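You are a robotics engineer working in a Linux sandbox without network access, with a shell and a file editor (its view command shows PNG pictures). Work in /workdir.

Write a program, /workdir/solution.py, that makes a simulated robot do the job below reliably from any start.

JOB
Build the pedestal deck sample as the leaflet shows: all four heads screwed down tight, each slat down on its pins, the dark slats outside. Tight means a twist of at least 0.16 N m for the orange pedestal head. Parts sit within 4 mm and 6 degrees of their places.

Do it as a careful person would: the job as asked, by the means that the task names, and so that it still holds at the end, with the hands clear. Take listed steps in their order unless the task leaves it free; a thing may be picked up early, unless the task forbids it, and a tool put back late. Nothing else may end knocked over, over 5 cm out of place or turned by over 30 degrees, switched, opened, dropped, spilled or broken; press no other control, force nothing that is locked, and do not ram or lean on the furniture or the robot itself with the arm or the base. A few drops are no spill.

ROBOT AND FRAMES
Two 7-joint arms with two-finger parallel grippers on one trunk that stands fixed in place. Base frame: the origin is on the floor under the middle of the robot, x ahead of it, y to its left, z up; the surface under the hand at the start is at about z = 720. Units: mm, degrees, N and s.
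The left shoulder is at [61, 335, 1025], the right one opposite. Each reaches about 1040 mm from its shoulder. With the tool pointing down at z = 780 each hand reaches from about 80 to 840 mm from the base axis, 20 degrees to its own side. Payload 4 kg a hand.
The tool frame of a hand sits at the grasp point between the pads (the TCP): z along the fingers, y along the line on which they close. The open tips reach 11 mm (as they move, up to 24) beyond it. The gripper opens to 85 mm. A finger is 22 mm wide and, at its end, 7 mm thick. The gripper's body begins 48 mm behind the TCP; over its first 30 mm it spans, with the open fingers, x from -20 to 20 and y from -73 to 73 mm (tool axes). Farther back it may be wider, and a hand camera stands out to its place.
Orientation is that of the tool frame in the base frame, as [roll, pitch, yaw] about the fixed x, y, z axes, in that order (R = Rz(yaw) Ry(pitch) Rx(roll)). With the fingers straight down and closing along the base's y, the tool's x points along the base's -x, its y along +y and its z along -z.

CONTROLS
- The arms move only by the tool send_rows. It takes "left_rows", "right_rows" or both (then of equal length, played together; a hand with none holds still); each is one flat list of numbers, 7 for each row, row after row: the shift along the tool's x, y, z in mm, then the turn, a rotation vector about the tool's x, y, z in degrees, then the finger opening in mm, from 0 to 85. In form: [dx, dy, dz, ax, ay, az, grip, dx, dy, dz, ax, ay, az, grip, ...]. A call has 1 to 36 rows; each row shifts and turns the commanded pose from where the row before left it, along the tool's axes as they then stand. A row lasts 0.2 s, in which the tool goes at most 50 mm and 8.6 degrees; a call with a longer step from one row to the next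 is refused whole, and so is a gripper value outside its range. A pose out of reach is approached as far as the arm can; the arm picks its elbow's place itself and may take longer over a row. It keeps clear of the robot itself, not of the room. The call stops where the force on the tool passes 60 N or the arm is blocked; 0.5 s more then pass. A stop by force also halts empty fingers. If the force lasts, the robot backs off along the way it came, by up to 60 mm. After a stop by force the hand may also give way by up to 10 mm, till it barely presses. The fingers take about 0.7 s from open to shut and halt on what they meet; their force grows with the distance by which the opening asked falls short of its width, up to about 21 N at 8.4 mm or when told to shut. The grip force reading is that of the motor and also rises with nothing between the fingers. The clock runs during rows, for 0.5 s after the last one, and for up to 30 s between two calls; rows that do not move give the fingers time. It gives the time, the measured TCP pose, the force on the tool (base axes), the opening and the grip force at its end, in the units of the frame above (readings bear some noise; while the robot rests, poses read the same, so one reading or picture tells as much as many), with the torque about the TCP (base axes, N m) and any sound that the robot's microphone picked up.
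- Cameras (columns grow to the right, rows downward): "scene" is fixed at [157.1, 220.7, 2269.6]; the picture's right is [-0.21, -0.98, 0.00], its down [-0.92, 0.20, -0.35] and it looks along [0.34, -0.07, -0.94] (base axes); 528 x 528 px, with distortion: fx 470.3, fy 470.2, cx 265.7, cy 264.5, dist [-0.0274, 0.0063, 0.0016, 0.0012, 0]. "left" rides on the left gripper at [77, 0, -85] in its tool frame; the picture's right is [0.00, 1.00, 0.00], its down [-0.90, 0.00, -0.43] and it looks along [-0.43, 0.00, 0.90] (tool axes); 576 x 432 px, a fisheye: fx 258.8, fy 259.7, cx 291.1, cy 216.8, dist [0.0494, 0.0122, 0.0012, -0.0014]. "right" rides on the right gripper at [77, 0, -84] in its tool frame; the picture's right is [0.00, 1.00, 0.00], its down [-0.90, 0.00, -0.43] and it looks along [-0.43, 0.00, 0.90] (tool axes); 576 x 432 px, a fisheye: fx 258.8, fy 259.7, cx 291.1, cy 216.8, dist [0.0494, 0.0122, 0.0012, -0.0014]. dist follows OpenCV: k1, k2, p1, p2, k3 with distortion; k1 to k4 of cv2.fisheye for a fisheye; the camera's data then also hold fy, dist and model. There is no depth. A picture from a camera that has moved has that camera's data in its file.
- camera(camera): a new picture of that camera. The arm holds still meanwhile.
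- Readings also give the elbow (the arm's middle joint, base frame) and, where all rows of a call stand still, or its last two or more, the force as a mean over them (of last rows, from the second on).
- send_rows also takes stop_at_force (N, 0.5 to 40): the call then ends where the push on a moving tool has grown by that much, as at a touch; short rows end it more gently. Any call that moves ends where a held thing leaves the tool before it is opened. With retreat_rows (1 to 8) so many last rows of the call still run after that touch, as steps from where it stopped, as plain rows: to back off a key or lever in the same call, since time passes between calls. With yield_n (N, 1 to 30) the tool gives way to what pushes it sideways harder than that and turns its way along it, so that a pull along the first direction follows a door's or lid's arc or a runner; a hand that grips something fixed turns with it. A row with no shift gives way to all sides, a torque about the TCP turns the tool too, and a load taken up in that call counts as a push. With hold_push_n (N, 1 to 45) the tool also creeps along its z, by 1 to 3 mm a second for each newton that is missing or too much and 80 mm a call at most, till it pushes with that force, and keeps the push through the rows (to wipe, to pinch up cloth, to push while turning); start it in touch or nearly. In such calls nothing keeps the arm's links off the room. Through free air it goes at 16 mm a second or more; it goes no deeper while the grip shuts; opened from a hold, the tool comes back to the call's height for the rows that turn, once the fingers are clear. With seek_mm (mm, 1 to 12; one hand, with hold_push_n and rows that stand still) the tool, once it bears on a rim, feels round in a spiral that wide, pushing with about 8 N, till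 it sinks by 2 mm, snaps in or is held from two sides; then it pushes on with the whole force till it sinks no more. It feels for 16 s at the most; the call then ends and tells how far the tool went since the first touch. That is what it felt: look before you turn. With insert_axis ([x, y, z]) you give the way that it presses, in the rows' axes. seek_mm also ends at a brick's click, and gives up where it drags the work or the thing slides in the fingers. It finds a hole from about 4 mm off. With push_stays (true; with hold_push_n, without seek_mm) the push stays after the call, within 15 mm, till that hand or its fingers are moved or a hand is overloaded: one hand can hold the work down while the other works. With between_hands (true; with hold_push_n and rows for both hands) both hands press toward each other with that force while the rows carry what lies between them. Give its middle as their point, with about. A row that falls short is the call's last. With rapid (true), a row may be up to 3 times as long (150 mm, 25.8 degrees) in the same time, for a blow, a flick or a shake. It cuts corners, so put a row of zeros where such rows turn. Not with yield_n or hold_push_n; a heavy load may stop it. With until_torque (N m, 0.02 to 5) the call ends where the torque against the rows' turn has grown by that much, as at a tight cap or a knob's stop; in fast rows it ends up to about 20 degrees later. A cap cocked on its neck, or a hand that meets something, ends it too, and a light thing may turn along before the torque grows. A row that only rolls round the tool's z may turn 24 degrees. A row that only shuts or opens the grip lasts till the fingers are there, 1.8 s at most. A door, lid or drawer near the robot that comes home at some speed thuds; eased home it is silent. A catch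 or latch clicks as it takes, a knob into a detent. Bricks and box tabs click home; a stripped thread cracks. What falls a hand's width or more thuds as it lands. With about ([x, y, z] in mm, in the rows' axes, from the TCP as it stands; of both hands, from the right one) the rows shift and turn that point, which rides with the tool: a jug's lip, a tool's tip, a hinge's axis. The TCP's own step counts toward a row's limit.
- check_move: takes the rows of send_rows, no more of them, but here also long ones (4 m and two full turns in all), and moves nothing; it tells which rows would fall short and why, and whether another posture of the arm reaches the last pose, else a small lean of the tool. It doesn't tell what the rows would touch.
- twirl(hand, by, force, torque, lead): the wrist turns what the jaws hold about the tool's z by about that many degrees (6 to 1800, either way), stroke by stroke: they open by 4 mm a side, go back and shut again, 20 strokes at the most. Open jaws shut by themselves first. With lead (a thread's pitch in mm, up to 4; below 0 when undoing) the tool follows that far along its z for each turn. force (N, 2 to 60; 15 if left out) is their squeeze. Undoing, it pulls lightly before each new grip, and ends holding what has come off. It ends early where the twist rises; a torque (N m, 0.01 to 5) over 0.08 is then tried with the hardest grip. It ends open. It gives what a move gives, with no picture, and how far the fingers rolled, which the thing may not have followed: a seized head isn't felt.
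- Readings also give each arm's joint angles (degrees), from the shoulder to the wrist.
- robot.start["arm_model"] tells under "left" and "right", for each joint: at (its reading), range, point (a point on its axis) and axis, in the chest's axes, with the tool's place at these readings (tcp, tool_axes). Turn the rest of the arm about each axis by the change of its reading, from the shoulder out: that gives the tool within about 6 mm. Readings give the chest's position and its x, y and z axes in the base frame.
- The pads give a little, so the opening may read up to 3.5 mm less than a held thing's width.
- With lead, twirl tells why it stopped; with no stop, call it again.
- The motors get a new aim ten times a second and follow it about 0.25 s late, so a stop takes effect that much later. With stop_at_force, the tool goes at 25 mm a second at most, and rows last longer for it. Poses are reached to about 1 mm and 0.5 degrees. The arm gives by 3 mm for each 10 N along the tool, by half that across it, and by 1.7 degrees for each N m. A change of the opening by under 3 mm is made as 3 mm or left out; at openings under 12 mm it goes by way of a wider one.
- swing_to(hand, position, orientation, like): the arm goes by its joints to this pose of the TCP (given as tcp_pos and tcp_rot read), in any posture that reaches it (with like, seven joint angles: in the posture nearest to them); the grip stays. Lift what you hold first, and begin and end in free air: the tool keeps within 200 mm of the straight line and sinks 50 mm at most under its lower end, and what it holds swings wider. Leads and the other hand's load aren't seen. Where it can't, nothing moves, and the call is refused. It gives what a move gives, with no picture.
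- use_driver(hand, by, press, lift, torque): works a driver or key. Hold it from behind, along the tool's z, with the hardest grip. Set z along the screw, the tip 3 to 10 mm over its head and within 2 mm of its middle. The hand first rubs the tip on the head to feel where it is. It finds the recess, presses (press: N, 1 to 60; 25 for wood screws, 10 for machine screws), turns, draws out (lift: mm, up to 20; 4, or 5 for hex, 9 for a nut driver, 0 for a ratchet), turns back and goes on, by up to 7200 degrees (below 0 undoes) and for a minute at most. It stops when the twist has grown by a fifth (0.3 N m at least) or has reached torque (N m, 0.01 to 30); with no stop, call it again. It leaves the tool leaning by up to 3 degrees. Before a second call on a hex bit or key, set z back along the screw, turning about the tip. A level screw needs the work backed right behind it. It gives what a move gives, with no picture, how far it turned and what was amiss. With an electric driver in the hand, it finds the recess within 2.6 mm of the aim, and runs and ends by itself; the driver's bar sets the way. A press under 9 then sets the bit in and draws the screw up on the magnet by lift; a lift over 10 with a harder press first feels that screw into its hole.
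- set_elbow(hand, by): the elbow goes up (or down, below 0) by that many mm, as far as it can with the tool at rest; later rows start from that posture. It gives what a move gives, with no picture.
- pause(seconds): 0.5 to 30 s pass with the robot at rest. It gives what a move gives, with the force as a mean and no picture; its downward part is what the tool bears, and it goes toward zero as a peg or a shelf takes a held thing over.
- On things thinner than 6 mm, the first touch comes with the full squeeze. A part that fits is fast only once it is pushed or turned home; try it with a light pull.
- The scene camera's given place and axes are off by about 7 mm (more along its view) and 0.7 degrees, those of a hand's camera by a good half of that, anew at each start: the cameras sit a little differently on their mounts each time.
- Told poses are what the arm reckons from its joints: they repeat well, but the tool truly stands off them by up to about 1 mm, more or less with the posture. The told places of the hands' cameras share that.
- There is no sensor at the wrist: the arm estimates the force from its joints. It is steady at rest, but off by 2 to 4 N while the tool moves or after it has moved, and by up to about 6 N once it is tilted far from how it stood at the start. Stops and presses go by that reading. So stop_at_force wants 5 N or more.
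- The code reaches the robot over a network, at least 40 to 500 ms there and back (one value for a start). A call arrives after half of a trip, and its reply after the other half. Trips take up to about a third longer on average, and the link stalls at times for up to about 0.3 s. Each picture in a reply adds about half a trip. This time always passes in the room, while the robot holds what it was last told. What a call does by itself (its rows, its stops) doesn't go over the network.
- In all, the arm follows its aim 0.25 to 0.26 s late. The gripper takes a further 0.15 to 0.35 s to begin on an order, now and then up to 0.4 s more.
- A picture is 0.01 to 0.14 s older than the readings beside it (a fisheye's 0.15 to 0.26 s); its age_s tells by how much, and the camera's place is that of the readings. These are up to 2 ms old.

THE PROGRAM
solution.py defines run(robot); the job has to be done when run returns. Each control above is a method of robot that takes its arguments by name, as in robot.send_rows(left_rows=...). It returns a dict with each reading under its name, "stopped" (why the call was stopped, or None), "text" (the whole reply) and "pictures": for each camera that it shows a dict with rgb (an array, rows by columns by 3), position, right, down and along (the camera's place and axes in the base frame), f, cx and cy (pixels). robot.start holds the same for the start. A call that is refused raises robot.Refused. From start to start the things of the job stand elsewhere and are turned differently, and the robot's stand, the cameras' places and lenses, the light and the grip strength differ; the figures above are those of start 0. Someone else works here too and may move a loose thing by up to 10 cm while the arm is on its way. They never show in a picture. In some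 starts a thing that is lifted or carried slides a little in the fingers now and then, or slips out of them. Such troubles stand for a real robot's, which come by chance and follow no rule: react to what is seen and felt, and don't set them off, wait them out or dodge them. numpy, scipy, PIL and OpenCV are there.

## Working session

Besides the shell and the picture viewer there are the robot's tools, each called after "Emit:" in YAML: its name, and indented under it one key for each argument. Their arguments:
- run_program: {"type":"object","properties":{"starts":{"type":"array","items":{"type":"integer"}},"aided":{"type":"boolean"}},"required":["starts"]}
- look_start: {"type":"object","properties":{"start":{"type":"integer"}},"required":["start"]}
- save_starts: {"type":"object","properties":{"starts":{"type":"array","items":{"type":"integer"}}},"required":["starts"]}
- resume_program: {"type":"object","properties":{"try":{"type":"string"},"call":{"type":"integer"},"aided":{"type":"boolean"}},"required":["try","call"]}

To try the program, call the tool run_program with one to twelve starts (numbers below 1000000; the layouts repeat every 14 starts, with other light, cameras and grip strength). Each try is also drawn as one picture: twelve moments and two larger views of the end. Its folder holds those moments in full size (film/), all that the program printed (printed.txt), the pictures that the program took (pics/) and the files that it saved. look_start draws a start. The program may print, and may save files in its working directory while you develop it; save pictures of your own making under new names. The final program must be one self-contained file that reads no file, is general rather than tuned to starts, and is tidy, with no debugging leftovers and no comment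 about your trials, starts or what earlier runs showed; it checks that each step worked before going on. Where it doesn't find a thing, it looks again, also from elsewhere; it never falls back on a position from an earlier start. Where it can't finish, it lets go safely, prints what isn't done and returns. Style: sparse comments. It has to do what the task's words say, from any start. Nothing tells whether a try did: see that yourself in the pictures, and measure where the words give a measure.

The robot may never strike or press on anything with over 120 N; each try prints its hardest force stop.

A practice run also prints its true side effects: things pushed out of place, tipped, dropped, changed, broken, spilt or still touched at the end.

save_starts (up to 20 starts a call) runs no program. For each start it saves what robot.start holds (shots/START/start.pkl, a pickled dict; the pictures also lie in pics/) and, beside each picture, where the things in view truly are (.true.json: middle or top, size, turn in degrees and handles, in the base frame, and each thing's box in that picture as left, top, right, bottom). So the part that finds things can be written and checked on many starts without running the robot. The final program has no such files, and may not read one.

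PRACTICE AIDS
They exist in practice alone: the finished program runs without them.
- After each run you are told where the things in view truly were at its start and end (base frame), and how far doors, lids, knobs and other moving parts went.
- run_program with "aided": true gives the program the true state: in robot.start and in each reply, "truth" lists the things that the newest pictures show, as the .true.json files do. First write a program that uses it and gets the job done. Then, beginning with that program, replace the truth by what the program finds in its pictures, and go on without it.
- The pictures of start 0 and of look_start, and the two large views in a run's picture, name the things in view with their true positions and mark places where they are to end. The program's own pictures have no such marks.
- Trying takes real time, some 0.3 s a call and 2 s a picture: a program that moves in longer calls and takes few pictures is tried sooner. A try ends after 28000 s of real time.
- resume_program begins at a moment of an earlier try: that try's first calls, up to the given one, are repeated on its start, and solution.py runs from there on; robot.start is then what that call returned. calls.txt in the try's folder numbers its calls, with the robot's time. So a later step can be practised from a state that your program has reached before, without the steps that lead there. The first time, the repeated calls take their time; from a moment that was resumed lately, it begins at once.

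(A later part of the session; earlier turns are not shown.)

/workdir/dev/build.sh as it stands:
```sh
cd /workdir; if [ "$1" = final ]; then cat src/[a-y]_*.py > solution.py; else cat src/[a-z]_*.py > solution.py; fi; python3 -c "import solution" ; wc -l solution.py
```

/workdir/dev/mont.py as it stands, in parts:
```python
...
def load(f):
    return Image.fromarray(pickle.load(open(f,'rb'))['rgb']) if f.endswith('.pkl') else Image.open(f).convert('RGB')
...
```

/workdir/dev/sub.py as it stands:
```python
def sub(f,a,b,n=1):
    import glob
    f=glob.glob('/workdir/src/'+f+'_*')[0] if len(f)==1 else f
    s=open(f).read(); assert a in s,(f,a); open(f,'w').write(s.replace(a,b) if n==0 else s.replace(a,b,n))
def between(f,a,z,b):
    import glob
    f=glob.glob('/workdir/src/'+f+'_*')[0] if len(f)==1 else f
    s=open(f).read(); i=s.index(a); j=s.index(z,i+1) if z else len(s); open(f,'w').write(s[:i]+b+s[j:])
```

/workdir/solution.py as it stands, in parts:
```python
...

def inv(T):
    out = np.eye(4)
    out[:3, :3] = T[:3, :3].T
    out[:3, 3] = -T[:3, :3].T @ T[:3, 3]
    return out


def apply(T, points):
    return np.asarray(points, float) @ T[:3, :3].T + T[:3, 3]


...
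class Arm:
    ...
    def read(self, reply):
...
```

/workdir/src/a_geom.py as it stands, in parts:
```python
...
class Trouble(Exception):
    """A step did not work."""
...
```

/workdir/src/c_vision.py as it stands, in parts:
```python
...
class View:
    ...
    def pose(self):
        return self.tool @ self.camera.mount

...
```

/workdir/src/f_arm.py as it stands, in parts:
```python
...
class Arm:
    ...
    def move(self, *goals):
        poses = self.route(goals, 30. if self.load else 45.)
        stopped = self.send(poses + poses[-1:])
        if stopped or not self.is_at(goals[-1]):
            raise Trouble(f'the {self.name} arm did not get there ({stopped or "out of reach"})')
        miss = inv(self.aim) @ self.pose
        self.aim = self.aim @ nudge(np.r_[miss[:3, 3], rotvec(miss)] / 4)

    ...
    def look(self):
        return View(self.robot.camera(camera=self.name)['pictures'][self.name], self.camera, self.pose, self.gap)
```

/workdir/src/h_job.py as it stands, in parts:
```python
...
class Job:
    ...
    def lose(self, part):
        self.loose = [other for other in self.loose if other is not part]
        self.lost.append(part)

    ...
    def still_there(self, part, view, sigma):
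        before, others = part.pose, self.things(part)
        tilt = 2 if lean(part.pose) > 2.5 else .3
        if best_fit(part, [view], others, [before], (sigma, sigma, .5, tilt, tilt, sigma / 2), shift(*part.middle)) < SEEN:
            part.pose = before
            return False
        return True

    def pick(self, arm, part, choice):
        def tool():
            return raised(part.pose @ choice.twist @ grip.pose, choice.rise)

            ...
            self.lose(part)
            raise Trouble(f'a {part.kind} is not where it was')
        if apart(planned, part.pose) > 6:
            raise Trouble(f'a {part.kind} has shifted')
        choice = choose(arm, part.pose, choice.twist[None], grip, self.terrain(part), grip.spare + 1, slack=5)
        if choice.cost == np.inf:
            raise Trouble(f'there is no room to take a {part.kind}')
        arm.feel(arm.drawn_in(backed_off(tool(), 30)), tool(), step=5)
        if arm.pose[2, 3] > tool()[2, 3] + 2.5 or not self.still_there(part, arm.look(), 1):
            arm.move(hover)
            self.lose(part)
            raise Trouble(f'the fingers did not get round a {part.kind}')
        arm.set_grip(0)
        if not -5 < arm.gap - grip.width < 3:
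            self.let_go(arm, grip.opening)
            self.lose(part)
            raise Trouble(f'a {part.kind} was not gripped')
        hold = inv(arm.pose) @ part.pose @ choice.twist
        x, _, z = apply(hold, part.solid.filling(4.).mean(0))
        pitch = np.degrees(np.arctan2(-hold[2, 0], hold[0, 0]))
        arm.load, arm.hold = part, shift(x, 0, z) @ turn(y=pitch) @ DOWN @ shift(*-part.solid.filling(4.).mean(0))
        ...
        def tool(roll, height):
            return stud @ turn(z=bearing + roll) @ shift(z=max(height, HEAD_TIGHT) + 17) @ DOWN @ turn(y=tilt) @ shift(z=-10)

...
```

```bash
cd /workdir; cat src/z_debug.py; cat dev/h.py dev/rp.py dev/lg.sh dev/mock.py; ls runs; nproc; free -g
```

```text
# ---------------------------------------------------------------- development only
import pickle, time, traceback, base64
np.set_printoptions(precision=2, suppress=True, linewidth=200)
SNAP = None
HOOK = None
class Rec:
    def __init__(s, r):
        s.r = r; s.start = r.start; s.f = open('rec.pkl', 'wb'); s.put('start', {}, r.start); s.Refused = r.Refused; s.n = 0; s.clock = 0; s.last = r.start; s.truth = []
    def put(s, *a): pickle.dump(a, s.f); s.f.flush()
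    def __getattr__(s, n):
        def f(**k):
            s.n += 1
            try: o = getattr(s.r, n)(**k)
            except s.Refused as e: s.put(n, k, {'refused': str(e)}); raise
            s.put(n, k, o); s.clock = o.get('clock', s.clock); s.last = o
            if n == 'camera': s.truth = o.get('truth') or []
            return o
        return f
def snapshot(job):
    st = {k: v for k, v in ROB.start.items() if k not in ('pictures', 'text', 'truth')}
    st['pictures'] = {c: {k: v for k, v in p.items() if k != 'rgb'} for c, p in ROB.start['pictures'].items()}
    T = lambda t: (t.kind, t.pose.tolist())
    return dict(start=st, paver=T(job.paver), board=T(job.board), loose=[T(t) for t in job.loose], racks=[T(t) for t in job.racks], placed={k: T(t) for k, t in job.placed.items()}, lost=[T(t) for t in job.lost],
                arms=[(a.aim.tolist(), a.grip, a.camera.mount.tolist(), a.camera.plywood.tolist()) for a in job.arms])
def restore(job, S):
    T = lambda t: Thing(t[0], np.array(t[1]))
    job.paver, job.board = T(S['paver']), T(S['board']); job.room = Thing('room', job.board.pose)
    job.loose, job.racks, job.lost = ([T(t) for t in S[k]] for k in ('loose', 'racks', 'lost')); job.placed = {k: T(t) for k, t in S['placed'].items()}
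    for a, (f, g, m, p) in zip(job.arms, S['arms']): a.aim, a.grip, a.camera.mount, a.camera.plywood = np.array(f), g, np.array(m), np.array(p)
_run = run
def run(robot):
    global ROB
    ROB = robot if hasattr(type(robot), 'replay') else Rec(robot)
    if SNAP:
        S = pickle.loads(base64.b64decode(SNAP)); ROB.start = S['start']; del STEPS[:STEPS.index(S['step'])]
        if S.get('count'): del STEPS[S['count']:]
        def survey(job):
            restore(job, S); r = ROB.pause(seconds=.5)
            for a in job.arms: a.read(r)
            if HOOK: HOOK(job)
        Job.survey = survey
    try: _run(ROB)
    except Exception: print(traceback.format_exc())
    print('END clock', ROB.clock, 'cpu', round(time.process_time()))
DBG = open('dbg.txt', 'w')
def log(*a): print('#%d t%.0f' % (ROB.n, ROB.clock), *a, flush=True, file=DBG)
NAMES = {'black': 'pad', 'orang': 'head', 'alumi': 'joist', 'ivory': 'rim', 'sand ': 'sand', 'walnu': 'walnut', 'pedes': 'paver'}
def err(t):
    c = apply(t.pose, (t.solid.low + t.solid.high) / 2); s = '%s at %s yaw %.1f lean %.1f' % (t.kind, c.round(1), heading(t.pose), lean(t.pose))
    tr = ROB.truth['things'] if isinstance(ROB.truth, dict) else ROB.truth
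    same = [x for x in tr if NAMES.get(x['name'][:5]) == t.kind]
    if not same: return s
    x = min(same, key=lambda x: np.linalg.norm(x['centre'] - c))
    return s + ' | err %s yaw %.1f tilt %s' % ((c - x['centre']).round(1), 0 if t.kind in DISCS else wrap(heading(t.pose) - x['yaw'] - 90 * (t.kind == 'joist'), 180), x['tilt'])
_send = Arm.send
def send(self, poses, **o):
    r = _send(self, poses, **o); L = ROB.last
    sound = [l for l in L.get('text', '').split('\n') if 'sound' in l.lower() or 'heard' in l.lower()]
    log('   ', self.name[0], len(poses), 'to', poses[-1][:3, 3].round(1), 'err', (self.pose[:3, 3] - poses[-1][:3, 3]).round(1), np.linalg.norm(rotvec(inv(self.pose) @ poses[-1])).round(1),
        'gap', self.gap, 'F', L[self.name + '_wrist_force'], 'j', np.round(L[self.name + '_joint angles']).astype(int)[[2, 3, 5, 6]], 'T' if 'until_torque' in o else 't', self.twist, *(['STOP', r[11:70]] if r else []), *sound)
    return r
Arm.send = send
def wrapm(cls, name, after):
    old = getattr(cls, name)
    def f(self, *a, **k):
        try: r = old(self, *a, **k)
        except Trouble as e:
            if not hasattr(e, 'logged'): log('!!', name, e); e.logged = 1
            raise
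        if after: log(' ', name, after(self, r, *a))
        return r
    setattr(cls, name, f)
_bf = best_fit
def best_fit(part, *a, **k):
    global MERIT, BEFORE
    BEFORE = part.pose; MERIT = _bf(part, *a, **k); return MERIT
def change(p): return 'merit %.2f moved %s %s; %s' % (MERIT, (p.pose[:3, 3] - BEFORE[:3, 3]).round(1), rotvec(inv(BEFORE) @ p.pose).round(1), err(p))
wrapm(Job, 'still_there', lambda j, r, p, *a: change(p))
wrapm(Job, 'measure_hold', lambda j, r, arm, *a: change(arm.load))
wrapm(Job, 'inspect', lambda j, r, p, *a: '%s %s' % (np.round(r, 1), change(p)))
wrapm(Job, 'track_deck', lambda j, r, *a: '%s %.2f' % (j.paver.pose[:3, 3].round(1), heading(j.paver.pose)))
wrapm(Job, 'take_stock', lambda j, r, *a: '\n' + '\n'.join('      ' + err(t) for t in j.loose if t.kind in a[1]))
for n in ('pick', 'insert', 'screw', 'fit_part', 'set_down', 'press', 'search', 'travel'): wrapm(Job, n, None if n == 'travel' else lambda *a: 'done')
_do = Job.do
def do(self, step):
    log('STEP', step); pickle.dump(dict(snapshot(self), step=step, call=ROB.n), open('snap%02d.pkl' % ALLSTEPS.index(step), 'wb')); return _do(self, step)
Job.do = do; ALLSTEPS = list(STEPS)
import sys,pickle,json,glob,time
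sys.path.insert(0,'dev')
for f in sorted(glob.glob('src/[a-y]_*.py')): exec(compile(open(f).read(),f,'exec'))
from mont import mont
np.set_printoptions(precision=2,suppress=True,linewidth=200)
NAMES={'black':'pad','orang':'head','alumi':'joist','ivory':'rim','sand ':'sand','walnu':'walnut','pedes':'paver'}
def truth(s):
    seen={}
    for c in ('scene','left','right'):
        for t in json.load(open(f'shots/{s%14}/pics/000_{c}.true.json'))['things']: seen[tuple(t['centre'])]=t
    out=[]
    for t in seen.values():
        k=NAMES[t['name'][:5]]
        if k=='paver': continue
        th=Thing(k,shift(*t['centre'])@turn(z=t['yaw']+90*(k=='joist'))@shift(z=-t['size'][2]/2)); th.tilt=t['tilt']; out.append(th)
    return out
def old(n,run):
    c=pickle.load(open(f'runs/{run}/{n}.pkl','rb')); c['tool']=np.eye(4); c['tool'][:3,:3]=c['R']; c['tool'][:3,3]=c['p']; return c
def draw(view,things,sc=2,others=(),mask=False):
    im=np.clip((view.image+1.5*view.image.mean(2,keepdims=True))/2.5,0,255).astype(np.uint8)
    if mask: im[view.free==0,2]=120
    im=cv2.resize(im,None,fx=sc,fy=sc,interpolation=cv2.INTER_CUBIC)
    for t in things:
        o=Outline(t,view,others,2.5)
        for p,m,s in zip(o.pixels(o.points),o.misses(),o.strength): cv2.circle(im,tuple(np.round((p+.5)*sc-.5).astype(int).tolist()),1 if sc>1.5 else 0,(0,255,0) if abs(m)<1.3 and s>6 else (0,120,255),-1)
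    return im
def records(run):
    f=open(glob.glob(f'runs/{run}/rec.pkl')[-1],'rb'); out=[]
    while True:
        try: out.append(pickle.load(f))
        except Exception: return out
def P(o,a):
    T=shift(*o[a+'_tcp_pos']); T[:3,:3]=Rotation.from_euler('xyz',o[a+'_tcp_rot'],degrees=True).as_matrix(); return T
def all_views(run):
    rec=records(run); last=rec[0][2]; cams={a:Camera(last['pictures'][a],P(last,a)) for a in ('left','right')}; V={'left':[],'right':[]}
    for i,(n,k,o) in enumerate(rec):
        if 'left_tcp_pos' in o: last=o
        if n=='camera' and k['camera'] in cams:
            a=k['camera']; v=View(o['pictures'][a],cams[a],P(last,a),last[a+'_finger_gap']); v.n=i; v.truth=o.get('truth'); v.gap=last[a+'_finger_gap']; V[a].append(v)
    return V['left'],V['right']
def survey_views(s,run=None):
    if s<14 and not run:
        Q=[[old(side+str(i),'006_start%d'%s) for i in range(6)] for side in 'LR']; cams=[Camera(p[0],p[0]['tool']) for p in Q]
        L,Rv=[[View(p,c,p['tool'],85) for p in ps] for ps,c in zip(Q,cams)]
    else: L,Rv=all_views(run or '009_start%d'%s)
    paver=Thing('paver',shift(688+50*(s%14==1),183,731))
    calibrate(L[:4],[paver],[(9,9,9,.01,.01,2)]); calibrate(Rv[:6],[paver],[(.1,.1,.1,.01,.01,.02)]); learn_plywood(paver,L[:6]); learn_plywood(paver,Rv[:6])
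    return paver,L,Rv
ALL=(0,1,4,12,13,15,17,19,20,23,24,25,26)

class Case: pass
@functools.lru_cache(None)
def _cases(run): return pickle.load(open(glob.glob(f'runs/{run}/cases.pkl')[-1],'rb'))
def case(run,n):
    d=_cases(run)[n]; c=Case(); c.__dict__.update(d); cam=Camera.__new__(Camera); cam.__dict__.update(d['cam']); c.run=run; c.n=n
    c.view=View(d['pic'],cam,d['pose'],d['gap']); c.part=d['part'] and Thing(*d['part']); c.others=[Thing(*o) for o in d['others']]; return c
def cases(runs,who=None,kind=None):
    for p in sorted(glob.glob(f'runs/{runs}/cases.pkl')):
        run=p.split('/')[1]
        for n,d in _cases(run).items():
            if (not who or d['who'] in who) and (not kind or d['part'] and d['part'][0] in kind): yield case(run,n)
def terr(c,t=None):
    t=t or c.part; m=apply(t.pose,(t.solid.low+t.solid.high)/2); same=[x for x in c.truth if NAMES.get(x['name'][:5])==t.kind]
    if not same: return None
    x=min(same,key=lambda x:np.linalg.norm(x['centre']-m)); return np.r_[m-x['centre'],0 if t.kind in DISCS else wrap(heading(t.pose)-x['yaw']-90*(t.kind=='joist'),180),lean(t.pose),x['tilt']].round(1)
# python3 dev/rp.py RUN... : replays a run with its own solution.py and saves the state at each picture in cases.pkl
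import sys,os,pickle,glob,tempfile,inspect
import numpy as np
NEW=os.environ.get('NEW')
def replay(run):
    d=os.path.abspath(glob.glob(f'/workdir/runs/{run}')[-1]); f=open(d+'/rec.pkl','rb'); rec=[]
    while True:
        try: rec.append(pickle.load(f))
        except Exception: break
    class End(BaseException): pass
    class R:
        replay=1
        class Refused(Exception): pass
        def __init__(s): s.start=s.last=rec[0][2]; s.n=0; s.clock=0; s.truth=[]
        def __getattr__(s,n):
            def f(**k):
                s.n+=1
                if s.n>=len(rec) or rec[s.n][0]!=n: print('diverged at',s.n); raise End
                o=rec[s.n][2]
                if 'refused' in o: raise s.Refused(o['refused'])
                s.clock=o.get('clock',s.clock); s.last=o
                if n=='camera': s.truth=o.get('truth') or []
                return o
            return f
    os.chdir(tempfile.mkdtemp()); G={'__name__':'sol'}; exec(compile(open('/workdir/solution.py' if NEW else d+'/solution.py').read(),'sol','exec'),G)
    cases={}; J=[]; init=G['Job'].__init__; look=G['Arm'].look
    def i2(s,r): init(s,r); J.append(s)
    def l2(s,*a,**k):
        v=look(s,*a,**k); j=J[0]; fr=sys._getframe(1)
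        if j.board:
            part=fr.f_locals.get('part') or s.load
            cases[G['ROB'].n]=dict(who=fr.f_code.co_name,arm=s.name,pic=G['ROB'].last['pictures'][s.name],gap=s.gap,cam=dict(vars(s.camera)),pose=s.pose,truth=G['ROB'].truth,
              part=part and (part.kind,part.pose),held=bool(s.load),others=[(t.kind,t.pose) for t in j.things(part)],seat=fr.f_locals.get('seat'))
        return v
    G['Job'].__init__=i2; G['Arm'].look=l2
    if not NEW: G['print']=lambda *a,**k:None
    else: G['DBG']=sys.stdout
    try: G['run'](R())
    except End: pass
    if not NEW: pickle.dump(cases,open(d+'/cases.pkl','wb')); print(run,len(cases))
for r in sys.argv[1:]: replay(r)
# lg RUN FROM TO [short]
awk -v a=$2 -v b=$3 -v s=$4 '/^#/{n=substr($1,2)+0; if(n>=a&&n<=b&&(!s||($3!="l"&&$3!="r"&&$3!="track_deck"&&$4!="done")||/STOP|heard/))print}' /workdir/runs/$1/dbg.txt | sed -E 's/ +/ /g; s/\[ /[/g; s/ \]/]/g; s/, /,/g; s/: the force on the tool.*/ force/; s/ \((left|right) hand\)//' | cut -c1-190
# kinematic mock: vision is replaced by the believed poses
exec(open('dev/h.py').read())
class Mock:
    class Refused(Exception): pass
    def __init__(s,n):
        s.start=pickle.load(open(f'shots/{n%14}/start.pkl','rb')); s.r=dict(s.start); s.T={}; s.clock=0; s.turn=0; s.pics=0; s.maxreach=0; s.maxroll=0
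        for a in ('left','right'):
            T=shift(*s.r[a+'_tcp_pos']); T[:3,:3]=Rotation.from_euler('xyz',s.r[a+'_tcp_rot'],degrees=True).as_matrix(); s.T[a]=T
    def send_rows(s,left_rows=None,right_rows=None,**o):
        a='left' if left_rows else 'right'; rows=np.reshape(left_rows or right_rows,(-1,7)); arm=getattr(s.job,a); s.r['stopped']=None; k=3 if o.get('rapid') else 1
        assert len(rows)<=36 and np.linalg.norm(rows[:,:3],axis=1).max()<=50*k and np.linalg.norm(rows[:,3:6],axis=1).max()<=8.6*k,rows
        roll=arm.roll
        for r in rows:
            s.T[a]=s.T[a]@nudge(r); s.clock+=.2; st=arm.stretch(s.T[a]); s.maxreach=max(s.maxreach,np.linalg.norm(st))
            roll=arm.coordinates(s.T[a],roll)[6]-arm.bearing(arm.shoulder+st)
            if s.clock>20: s.maxroll=max(s.maxroll,abs(roll))
            if 'until_torque' in o:
                s.turn+=np.linalg.norm(r[3:6])
                if s.turn>1075: s.r['stopped']='torque'; s.turn=0; break
        s.r[a+'_torque']=[0,0,-.4*bool(s.r['stopped'])]; s.clock+=.8
        s.r[a+'_joint angles']=[0]*6+[roll*arm.roll_sign]
        s.r[a+'_finger_gap']=rows[-1,6] or s.width
        s.r[a+'_tcp_pos']=s.T[a][:3,3]; s.r[a+'_tcp_rot']=Rotation.from_matrix(s.T[a][:3,:3]).as_euler('xyz',degrees=True); return s.r
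    def pause(s,seconds): s.clock+=seconds+.3; return s.r
def look(self): self.robot.pics+=1
Arm.look=look
Job.still_there=lambda *a:True; Job.measure_hold=Job.track_deck=lambda *a:None
def best_fit(part,views,others,starts,*a): part.pose=starts[0]; return 1
_pick=Job.pick
def pick(self,arm,part,c):
    self.robot.width=c.grip.width; g=_pick(self,arm,part,c); print(' %s%s%.0f/%.0f'%(arm.name[0].upper(),part.kind[:2],180-lean(arm.pose),c.rise),end=''); return g
Job.pick=pick
_lg=Job.let_go
def let_go(self,arm,*a):
    if arm.load and lean(arm.load.pose)>.5: print(' lean%.0f'%lean(arm.load.pose),end='')
    if arm.load and arm.load.pose[2,3]<740: print('>(%.0f,%.0f)'%tuple(arm.load.pose[:2,3]),end='')
    _lg(self,arm,*a)
Job.let_go=let_go
def world(n):
    r=Mock(n); job=r.job=Job(r); dx=50*(n%14==1); job.paver=Thing('paver',shift(688+dx,183,731)); job.board=Thing('board',shift(668+dx,182,720)); job.room=Thing('room',job.board.pose)
    job.loose=truth(n); ter=Terrain([job.board])
    for t in job.loose:
        t.pose[2,3]=731
        if t.tilt>2:
            t.pose=min(ter.tippings(t),key=lambda p:abs(lean(p)-t.tilt))
    job.racks=[Thing('rack',p.pose) for p in job.loose if p.kind=='rim']
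    for a in job.arms: a.move(a.rest)
    return r,job
if __name__=='__main__':
  for n in (map(int,sys.argv[1:]) if sys.argv[1:] else range(14)):
    r,job=world(n); t=time.time(); print(n,end='')
    for st in STEPS:
        if not job.do(st): print('FAIL',st); break
    print(' | clock %.0f pics %d reach %.0f roll %.0f cpu %.0f'%(r.clock,r.pics,r.maxreach,r.maxroll,time.time()-t))
002_start13
003_start2
004_start2
005_start2
006_start0
006_start1
006_start12
006_start13
006_start4
007_start2
008_start2
009_start15
009_start17
009_start19
009_start20
009_start23
009_start24
009_start25
009_start26
010_start0
010_start1
010_start12
010_start13
012_start0
012_start1
012_start12
012_start13
2
               total        used        free      shared  buff/cache   available
Mem:               3           0           2           0           0           3
Swap:              0           0           0
```

View /workdir/start0/pics/000_scene.png

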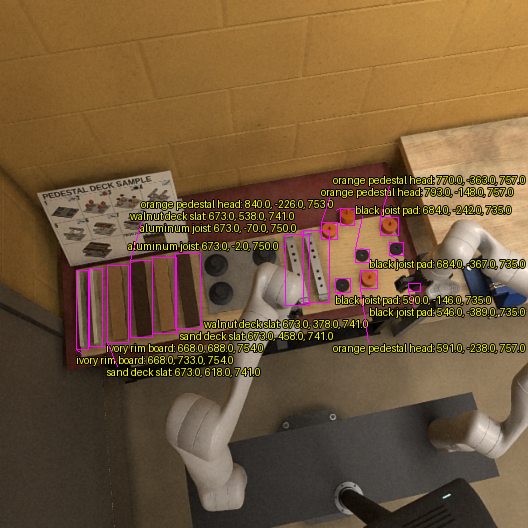

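```bash
cd /workdir; ls runs/012_start0 | head -40; ls runs/012_start*/cases.pkl; grep -n STEP runs/012_start0/dbg.txt; grep STEP runs/012_start13/dbg.txt; sh dev/lg.sh 012_start0 25 95
```

```text
calls.txt
dbg.txt
film
film.png
pics
printed.txt
rec.pkl
snap00.pkl
snap01.pkl
snap02.pkl
snap03.pkl
snap04.pkl
snap05.pkl
snap06.pkl
snap07.pkl
snap08.pkl
snap09.pkl
snap10.pkl
snap11.pkl
solution.py
runs/012_start1/cases.pkl
32:#26 t48 STEP ('head', 52.0, 85.0)
92:#78 t213 STEP ('head', 52.0, -85.0)
162:#138 t389 STEP ('head', -52.0, 85.0)
229:#195 t557 STEP ('head', -52.0, -85.0)
305:#260 t732 STEP ('pad', 52.0, 85.0)
324:#273 t757 STEP ('pad', 52.0, -85.0)
372:#310 t829 STEP ('pad', -52.0, 85.0)
407:#337 t885 STEP ('pad', -52.0, -85.0)
442:#364 t943 STEP ('joist', 0, 85.0)
462:#378 t967 STEP ('joist', 0, -85.0)
485:#394 t994 STEP ('rim', 114.0, 0)
506:#409 t1023 STEP ('rim', -114.0, 0)
#26 t55 STEP ('head', 52.0, 85.0)
#75 t226 STEP ('head', 52.0, -85.0)
#118 t375 STEP ('head', -52.0, 85.0)
#181 t571 STEP ('head', -52.0, -85.0)
#238 t754 STEP ('pad', 52.0, 85.0)
#251 t784 STEP ('pad', 52.0, -85.0)
#278 t846 STEP ('pad', -52.0, 85.0)
#305 t911 STEP ('pad', -52.0, -85.0)
#340 t990 STEP ('joist', 0, 85.0)
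#354 t1019 STEP ('joist', 0, -85.0)
#368 t1047 STEP ('rim', 114.0, 0)
#26 t48 r 14 to [300. -370.1 1014.9] err [0.2 -0.1 1.] 0.1 gap 85.2 F [-0.3,-1.0,0.5] j [-28 118 68 15] t -0.18
#26 t48 take_stock 
#26 t48 STEP ('head',52.0,85.0)
#27 t64 l 17 to [589. -236.1 821.] err [-0.5 -0.2 0.3] 0.1 gap 69.2 F [-2.5,1.9,-0.3] j [-10 35 63 -6] t -0.02
#28 t64 still_there merit 0.87 moved [0.5 -0.2 -0.] [-0. 0. 0.]; head at [591.4 -238.2 756.2] yaw 0.0 lean 0.1 | err [0.4 -0.2 -0.8] yaw 0.0 tilt 0
#29 t68 l 16 to [589.5 -236.3 756.] err [-1.1 -0.2 -0.5] 0.2 gap 69.2 F [-1.8,1.3,-1.3] j [-9 38 56 -6] t 0.12
#30 t68 still_there merit 0.80 moved [-0.1 0.1 0.1] [-0. -0. 0.]; head at [591.2 -238.1 756.3] yaw 0.0 lean 0.1 | err [0.2 -0.1 -0.7] yaw 0.0 tilt 0
#31 t71 l 2 to [589.5 -236.3 756.] err [-1.1 -0.2 -0.6] 0.2 gap 53.6 F [-1.8,1.5,-1.3] j [-9 38 56 -6] t 0.08
#32 t72 l 5 to [588.4 -236.5 771.4] err [-0.7 0.3 -0.7] 0.0 gap 53.6 F [-2.7,1.9,-0.7] j [-9 38 57 -6] t 0.01
#32 t72 pick done
#33 t78 l 21 to [737.7 270.2 823.9] err [-0.9 0.7 -1.3] 0.2 gap 53.6 F [-2.7,1.8,0.0] j [-20 63 52 40] t 0.06
#34 t78 measure_hold merit 0.79 moved [0.3 -0.3 0.3] [0.1 -0.5 0.]; head at [739.1 268.5 823.8] yaw -45.0 lean 0.4 | err [0.1 0.5 -0.2] yaw 0.0 tilt 0
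#34 t78 track_deck [687.9 182.6 731.1] 0.18
#35 t80 l 4 to [737.3 270.2 809.9] err [-0.8 0.4 0.5] 0.3 gap 53.6 F [-2.6,2.2,-0.4] j [-20 62 51 40] t -0.1
#36 t83 l 11 to [737.3 270.2 793.4] err [0. 0.1 0.7] 0.4 gap 53.6 F [0.4,0.4,0.3] j [-20 63 49 40] t 0.11
#37 t86 l 2 to [737.3 270.2 793.4] err [-0.3 0.3 -1.2] 0.4 gap 69.6 F [-2.2,2.1,1.7] j [-20 63 49 40] t 0.02
#38 t87 l 4 to [737.2 270.7 847.2] err [-0.5 -0.3 -1.1] 0.0 gap 69.6 F [-2.8,0.8,-0.1] j [-20 61 55 39] t 0.15
#38 t87 insert done
#39 t87 track_deck [687.8 182.7 731.3] 0.27
#39 t87 inspect [-0.8 0.4] merit 0.85 moved [0.2 -0. -0.6] [-0.1 0. 0.1]; head at [739.9 267.8 793.5] yaw 0.3 lean 0.1 | err [-0.1 -0.2 -0.5] yaw 0.0 tilt 0
#39 t87 fit_part done
#40 t92 l 21 to [739.4 268. 860.] err [-0.1 -0.2 -0.6] 0.3 gap 69.6 F [-1.2,0.6,1.2] j [15 38 81 -95] t 0.15
#41 t96 l 15 to [739.4 268. 795.] err [-0.8 -0.3 -1.3] 0.2 gap 69.6 F [-1.3,0.9,-0.2] j [15 43 73 -94] t -0.03
#42 t98 l 2 to [739.4 268. 795.] err [0.3 -0.3 -0.3] 0.4 gap 53.6 F [1.7,0.6,-0.1] j [15 43 72 -94] t 0.02
#43 t106 l 29 to [739.4 268. 792.8] err [0.3 0.5 -0.4] 0.1 gap 53.6 F [-0.5,2.4,2.3] j [-21 41 74 92] T 0.14
#44 t108 l 2 to [739.4 268. 792.8] err [-0. -0.5 -1.6] 0.1 gap 68.4 F [-0.8,-0.6,-0.7] j [-21 42 74 92] t -0.03
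#45 t114 l 27 to [739.4 268. 792.8] err [-0.7 0.1 -1.7] 0.2 gap 68.0 F [-0.9,0.1,-0.6] j [16 43 73 -94] t -0.07
#46 t116 l 2 to [739.4 268. 792.8] err [0.4 0.1 -1.8] 0.1 gap 54.0 F [-0.3,1.9,-0.5] j [16 42 73 -94] t 0.14
#47 t123 l 29 to [739.4 268. 790.6] err [0.2 -0.1 -1.9] 0.1 gap 54.0 F [-1.7,2.2,1.1] j [-22 42 73 92] T 0.09
#48 t124 l 2 to [739.4 268. 790.6] err [0.2 -0.1 -1.9] 0.1 gap 68.0 F [-2.0,1.5,1.2] j [-22 42 73 92] t 0.06
#49 t130 l 27 to [739.4 268. 790.6] err [-0.1 -0.3 -2.4] 0.2 gap 68.0 F [-0.8,1.2,0.8] j [15 43 72 -94] t 0.02
#50 t133 l 2 to [739.4 268. 790.6] err [0.3 -0.2 -2.2] 0.3 gap 53.6 F [2.3,0.5,0.8] j [15 43 72 -94] t 0.0
#51 t141 l 29 to [739.4 268. 788.3] err [0.3 0.3 -2.4] 0.4 gap 53.6 F [0.9,2.7,2.8] j [-21 42 73 92] T 0.13
#52 t143 l 2 to [739.4 268. 788.3] err [-0.3 -0.3 -2.7] 0.4 gap 67.7 F [-1.2,0.3,0.1] j [-21 42 73 92] t 0.1
#53 t149 l 27 to [739.4 268. 788.3] err [0.1 -0.4 -2.8] 0.5 gap 67.7 F [-1.9,1.7,0.5] j [14 44 71 -94] t 0.08
#54 t151 l 2 to [739.4 268. 788.3] err [0.4 -0.4 -2.4] 0.4 gap 53.2 F [1.2,1.2,0.6] j [14 44 72 -94] t 0.1
#55 t157 l 29 to [739.4 268. 786.1] err [0.3 0.6 -2.3] 0.4 gap 53.2 F [2.2,3.3,1.6] j [-21 42 73 92] T -0.01
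#56 t160 l 2 to [739.4 268. 786.1] err [0.3 0.6 -2.3] 0.4 gap 68.0 F [-1.2,1.4,-0.3] j [-21 42 73 92] t -0.09
#57 t166 l 27 to [739.4 268. 786.1] err [0.2 -0.1 -3.6] 0.4 gap 68.0 F [-1.4,0.8,0.3] j [16 43 72 -93] t 0.17
#58 t168 l 2 to [739.4 268. 786.1] err [0.4 -0.1 -3.7] 0.5 gap 54.0 F [1.9,0.4,0.2] j [16 43 72 -93] t 0.15
#59 t174 l 26 to [739.4 268. 784.1] err [0.3 0.2 -3.7] 0.4 gap 54.0 F [1.9,-1.4,0.8] j [-18 42 72 78] T 0.24
#60 t176 l 2 to [739.4 268. 784.1] err [-0.1 0.2 -4.1] 0.4 gap 68.0 F [-0.3,-0.2,0.4] j [-18 42 72 78] t 0.13
#61 t182 l 26 to [739.4 268. 784.1] err [-0.1 -0.1 -3.7] 0.4 gap 68.0 F [-0.2,0.6,0.8] j [16 44 71 -93] t -0.07
#62 t184 l 2 to [739.4 268. 784.1] err [0.3 -0.1 -3.5] 0.5 gap 53.6 F [2.5,0.3,1.5] j [16 44 71 -93] t -0.1
#63 t186 l 57 to [739.4 268. 783.3] err [0.2 0. -2.9] 179.0 gap 53.6 F [-1.0,1.4,1.2] j [13 44 71 -74] T 0.08 STOP row 8: the torque grew by the amount asked; the
#64 t188 l 2 to [739.6 268. 780.4] err [0. -0.1 0.] 0.0 gap 68.8 F [-1.7,1.2,0.9] j [13 44 71 -74] t 0.09
#65 t190 l 2 to [739.6 268. 780.4] err [0. 0. 0.2] 0.1 gap 53.6 F [-1.6,1.2,1.1] j [13 44 71 -74] t 0.06
#66 t196 l 51 to [739.4 268. 783.3] err [0.2 0.3 -3.5] 110.3 gap 53.6 F [-3.7,1.8,0.4] j [0 43 70 -10] T -0.04 STOP row 21: the torque grew by the amount asked; th
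#67 t197 l 2 to [739.6 268.3 779.8] err [0.1 0. 0.1] 0.5 gap 68.8 F [-2.6,1.2,1.3] j [0 43 70 -10] t -0.01
#68 t199 l 2 to [739.6 268.3 779.8] err [0. -0.2 0.7] 0.5 gap 53.6 F [-2.8,0.9,3.7] j [0 43 70 -10] t 0.0
#69 t201 l 32 to [739.4 268. 783.3] err [0.2 0.1 -2.8] 105.2 gap 53.6 F [-1.0,2.2,0.9] j [-1 43 71 -5] T -0.12 STOP row 3: the torque grew by the amount asked; the
#70 t202 l 2 to [739.6 268.1 780.5] err [0. 0. 0.] 0.5 gap 68.8 F [-1.2,1.7,0.7] j [-1 43 71 -6] t 0.01
#71 t204 l 2 to [739.6 268.1 780.5] err [0. 0. 0.1] 0.5 gap 53.6 F [-1.2,1.7,0.8] j [-1 43 71 -6] t 0.01
#72 t205 l 30 to [739.4 268. 783.3] err [-0.2 0.2 -2.6] 104.0 gap 53.6 F [-1.0,1.7,1.2] j [-1 43 71 -4] T -0.22 STOP row 3: the torque grew by the amount asked; the
#73 t207 l 2 to [739.2 268.2 780.7] err [0. 0. 0.1] 0.0 gap 67.7 F [-0.8,1.3,1.2] j [-1 43 71 -4] t -0.06
#74 t209 l 2 to [739.2 268.2 780.7] err [-0.1 0. 0.1] 0.1 gap 53.6 F [-0.7,1.3,1.3] j [-1 43 71 -4] t -0.04
#75 t210 l 30 to [739.4 268. 783.3] err [-0.7 0. -2.2] 103.1 gap 53.6 F [-1.9,2.0,0.9] j [-1 43 71 -3] T -0.08 STOP row 2: the torque grew by the amount asked; the
#76 t212 l 2 to [738.7 268. 781.1] err [0. 0.1 0.] 0.5 gap 68.0 F [-1.1,1.6,1.1] j [-1 43 71 -4] t 0.1
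#77 t213 l 4 to [738.7 268.2 836.1] err [-0. 0. 0.1] 0.5 gap 68.0 F [0.1,1.3,1.0] j [-1 40 77 -4] t -0.04
#78 t213 track_deck [688.1 182.8 731.4] 0.14
#78 t213 inspect [-0.7 0.2] merit 0.88 moved [0.2 0. -0.7] [-0.2 -0.3 0.]; head at [739.9 268. 781.7] yaw 0.1 lean 0.4 | err [-0.1 0. -0.3] yaw 0.0 tilt 0
#78 t213 screw done
#78 t213 STEP ('head',52.0,-85.0)
#79 t218 l 12 to [300. 369.9 1014.9] err [-0.7 -1.4 -0.9] 0.4 gap 68.0 F [-1.7,0.0,0.2] j [1 119 68 9] t -0.19
#80 t222 r 13 to [769.8 -363.2 821.5] err [-1. 1.4 0.1] 0.2 gap 69.2 F [-0.8,-0.7,0.4] j [-21 24 85 -2] t -0.29
#81 t222 still_there merit 0.92 moved [-0. -0. -0.1] [0.1 -0.1 0.]; head at [769.8 -363.2 756.3] yaw 0.0 lean 0.1 | err [-0.2 -0.2 -0.7] yaw 0.0 tilt 0
#82 t226 r 16 to [769.8 -363.2 756.4] err [-0.5 1.1 -0.9] 0.3 gap 69.2 F [0.9,-1.3,0.3] j [-20 29 78 -3] t -0.09
#83 t226 still_there merit 0.70 moved [0.3 0. 0.2] [-0. -0.1 -0.]; head at [770. -363.2 756.5] yaw 0.0 lean 0.2 | err [0. -0.2 -0.5] yaw 0.0 tilt 0
#84 t228 r 2 to [769.8 -363.2 756.4] err [-0.6 0.7 -0.1] 0.3 gap 53.2 F [1.0,-1.3,0.4] j [-20 29 78 -3] t 0.03
#85 t230 r 5 to [769.2 -362.5 772.3] err [-0.3 0.5 -0.2] 0.1 gap 53.2 F [1.2,-0.3,-0.2] j [-20 28 79 -3] t -0.14
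#85 t230 pick done
#86 t234 r 14 to [556.8 -234.5 786.6] err [-0.8 0.9 -0.2] 0.2 gap 53.2 F [0.6,-0.4,0.1] j [-22 92 46 -29] t 0.08
#87 t234 measure_hold merit 0.84 moved [-0.3 0. -0.1] [0.1 -0.2 0.]; head at [556.4 -233.6 786.5] yaw -0.0 lean 0.2 | err [-0.6 0.4 -0.5] yaw 0.0 tilt 0
#88 t236 r 7 to [557.2 -234.5 760.7] err [-0.9 1. 0.] 0.2 gap 53.2 F [-0.4,-0.9,-0.3] j [-21 93 43 -30] t 0.03
#89 t238 r 5 to [557.2 -234.5 756.2] err [-0.8 0.2 0.3] 0.2 gap 53.2 F [-0.3,-1.0,0.5] j [-21 93 42 -30] t -0.1
#90 t240 r 2 to [557.2 -234.5 756.2] err [-0.8 0.2 0.3] 0.2 gap 69.2 F [-0.4,-0.9,0.8] j [-21 93 42 -30] t -0.11
#91 t241 r 4 to [556.4 -234.4 811.5] err [-1.3 0.1 0.5] 0.0 gap 69.2 F [1.3,0.2,-0.9] j [-23 92 49 -28] t -0.23
#91 t241 set_down done
#92 t244 r 9 to [300. -370.1 1014.9] err [-0.6 0.2 -0.2] 0.1 gap 69.2 F [0.4,-0.1,0.9] j [-25 118 68 15] t 0.01
#93 t248 l 17 to [555.7 -233.5 821.6] err [1.3 -0.3 0.1] 0.2 gap 68.0 F [-0.8,1.2,-0.5] j [-16 24 78 -8] t -0.07
#94 t248 still_there merit 0.89 moved [0.2 -0. -0.1] [-0. 0. -0.]; head at [557. -234.3 756.5] yaw -0.0 lean 0.1 | err [-0. -0.3 -0.5] yaw 0.0 tilt 0
#95 t252 l 16 to [556. -233.3 756.5] err [0.3 0.1 -0.2] 0.2 gap 68.0 F [-1.4,0.9,0.0] j [-16 29 70 -9] t -0.01
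```

```bash
cd /workdir; cat > dev/rs.py <<'E'
# python3 dev/rs.py RUN STEP [COUNT] [HOOKFILE]: builds a solution.py that resumes from a snapshot
import sys,pickle,base64,os
import numpy as np
os.system('sh dev/build.sh')
S=pickle.load(open('runs/%s/snap%02d.pkl'%(sys.argv[1],int(sys.argv[2])),'rb'))
def fix(t):
    T=np.array(t[1]); u,_,v=np.linalg.svd(T[:3,:3]); T[:3,:3]=u@v; return t[0],T.tolist()
for k in ('paver','board'): S[k]=fix(S[k])
for k in ('loose','racks','lost'): S[k]=[fix(t) for t in S[k]]
S['placed']={k:fix(t) for k,t in S['placed'].items()}
if len(sys.argv)>3: S['count']=int(sys.argv[3])
def plain(o):
    if isinstance(o,dict): return {k:plain(v) for k,v in o.items()}
    if isinstance(o,np.ndarray): return o.tolist()
    return o
s=open('solution.py').read().replace('SNAP = None','SNAP = %r'%base64.b64encode(pickle.dumps(plain(S))))
if len(sys.argv)>4: s+='\n'+open(sys.argv[4]).read()
open('solution.py','w').write(s); print('call',S['call'],S['step']); print(np.round(S['paver'][1],2)[:3,3],[(k,np.round(t[1],1)[:3,3].tolist()) for k,t in S['placed'].items()][-3:])
E
python3 - <<'E'
exec(open('dev/sub.py').read())
between('a','def inv(T):','def apply','')
sub('a','import numpy as np\n','import numpy as np\nfrom numpy.linalg import inv\n')
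E
python3 dev/rs.py 012_start0 10; python3 dev/rs.py 012_start13 10; sed -n 392,397p runs/012_start0/calls.txt | cut -c1-200; cat runs/012_start0/printed.txt | tail -20 | cut -c1-300
```

```text
1458 solution.py
call 394 ('rim', 114.0, 0)
[688.14 183.1  730.93] [(('pad', -52.0, -85.0), [635.2, 98.7, 784.8]), (('joist', 0, 85.0), [687.7, 267.3, 793.1]), (('joist', 0, -85.0), [688.6, 98.3, 793.6])]
1458 solution.py
call 368 ('rim', 114.0, 0)
[687.68 182.45 730.38] [(('pad', -52.0, -85.0), [635.8, 97.3, 785.2]), (('joist', 0, 85.0), [686.6, 267.6, 793.4]), (('joist', 0, -85.0), [688.3, 97.3, 793.2])]
392 992.4 s send_rows
393 993.7 s send_rows
394 993.9 s camera
395 998.1 s send_rows
396 998.3 s camera
397 1002.2 s send_rows
Trying again: a pad left the fingers.
Trying again: a rim does not sit right.
Trying again: no rim was found.
Trying again: no rim was found.
Trying again: no rim was found.
Trying again: no rim was found.
Trying again: no rim was found.
Trying again: no rim was found.
Trying again: no rim was found.
Not done: rim, sand, sand, walnut, walnut
END clock 1665.9 cpu 495
```

```bash
cd /workdir; ps aux | grep rp.py | head -3; python3 - <<'E'
exec(open('dev/sub.py').read())
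sub('h',"""        if arm.pose[2, 3] > tool()[2, 3] + 2.5 or not self.still_there(part, arm.look(), 1):
            arm.move(hover)
            self.lose(part)
            raise Trouble(f'the fingers did not get round a {part.kind}')
""","""        if arm.pose[2, 3] > tool()[2, 3] + 2.5:
            arm.move(hover)
            self.lose(part)
            raise Trouble(f'the fingers did not get round a {part.kind}')
        self.still_there(part, arm.look(), 1)
""")
E
python3 dev/rs.py 012_start0 10
```

```text
agent     3495  0.0  0.0   4320  2636 ?        S    12:38   0:00 grep rp.py
1459 solution.py
call 394 ('rim', 114.0, 0)
[688.14 183.1  730.93] [(('pad', -52.0, -85.0), [635.2, 98.7, 784.8]), (('joist', 0, 85.0), [687.7, 267.3, 793.1]), (('joist', 0, -85.0), [688.6, 98.3, 793.6])]
```

Emit:
resume_program:
  try: "012_start0"
  call: 394
  aided: true

```text
start 0: the program ran to its end; ended at 1295 s after 147 calls; force stops 0; side effects: none; picture: runs/013_start0/film.png
truly, at the start (base frame, mm): black joist pad middle [590.0, -146.0, 735.0], turned -101.0 degrees; black joist pad middle [684.0, -367.0, 735.0], turned 20.0 degrees; black joist pad middle [684.0, -242.0, 735.0], turned 112.0 degrees; black joist pad middle [546.0, -389.0, 735.0], turned 103.0 degrees; aluminum joist middle [673.0, -2.0, 750.0], turned -90.0 degrees; ivory rim board middle [668.0, 688.0, 754.0], turned 0.0 degrees; aluminum joist middle [673.0, -70.0, 750.0], turned -90.0 degrees; ivory rim board middle [668.0, 733.0, 754.0], turned 0.0 degrees; walnut deck slat middle [673.0, 378.0, 741.0], turned 0.0 degrees; sand deck slat middle [673.0, 458.0, 741.0], turned 0.0 degrees; sand deck slat middle [673.0, 618.0, 741.0], turned 0.0 degrees; walnut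 deck slat middle [673.0, 538.0, 741.0], turned 0.0 degrees; orange pedestal head middle [840.0, -226.0, 753.0], turned -180.0 degrees; orange pedestal head middle [591.0, -238.0, 757.0], turned -159.0 degrees; orange pedestal head middle [793.0, -148.0, 757.0], turned 145.0 degrees; orange pedestal head middle [770.0, -363.0, 757.0], turned -47.0 degrees
truly, at the end (base frame, mm): black joist pad middle [637.0, 267.0, 790.0], turned 16.0 degrees; black joist pad middle [635.0, 98.0, 790.0], turned -129.0 degrees; aluminum joist middle [688.0, 267.0, 813.0], turned -90.0 degrees; ivory rim board middle [802.0, 183.0, 818.0], turned -90.0 degrees; aluminum joist middle [687.0, 98.0, 813.0], turned -90.0 degrees; ivory rim board middle [574.0, 181.0, 818.0], turned -91.0 degrees; walnut deck slat middle [609.0, 182.0, 832.0], turned -90.0 degrees; sand deck slat middle [715.0, 182.0, 832.0], turned -91.0 degrees; sand deck slat middle [661.0, 183.0, 832.0], turned -90.0 degrees; walnut deck slat middle [768.0, 182.0, 832.0], turned 89.0 degrees; orange pedestal head middle [636.0, 98.0, 782.0], turned -163.0 degrees; orange pedestal head middle [636.0, 268.0, 782.0], turned 146.0 degrees; vice screw bar middle [358.0, -580.0, 926.0], turned to -0.0 degrees (shut 0.0, open 200.0); vice jaw middle [432.0, -580.0, 950.0], slid to -0.0 (shut 0.0, open 80.0)
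truly, parts that move: vice screw bar turns from 0 (shut) to 200 (open) degrees: -0 at the start, -0 to -0 on the way, -0 at the end; vice jaw slides from 0 (shut) to 80 (open) mm: -0 at the start, -0 to -0 on the way, -0 at the end
Trying again: a sand left the fingers.
Trying again: a walnut does not sit right.
Trying again: no way was found to take a walnut.
Trying again: no way was found to take a walnut.
Trying again: no way was found to take a walnut.
Trying again: no way was found to take a walnut.
Trying again: no way was found to take a walnut.
Trying again: no way was found to take a walnut.
Trying again: no way was found to take a walnut.
Not done: walnut
END clock 1295.3 cpu 30
```

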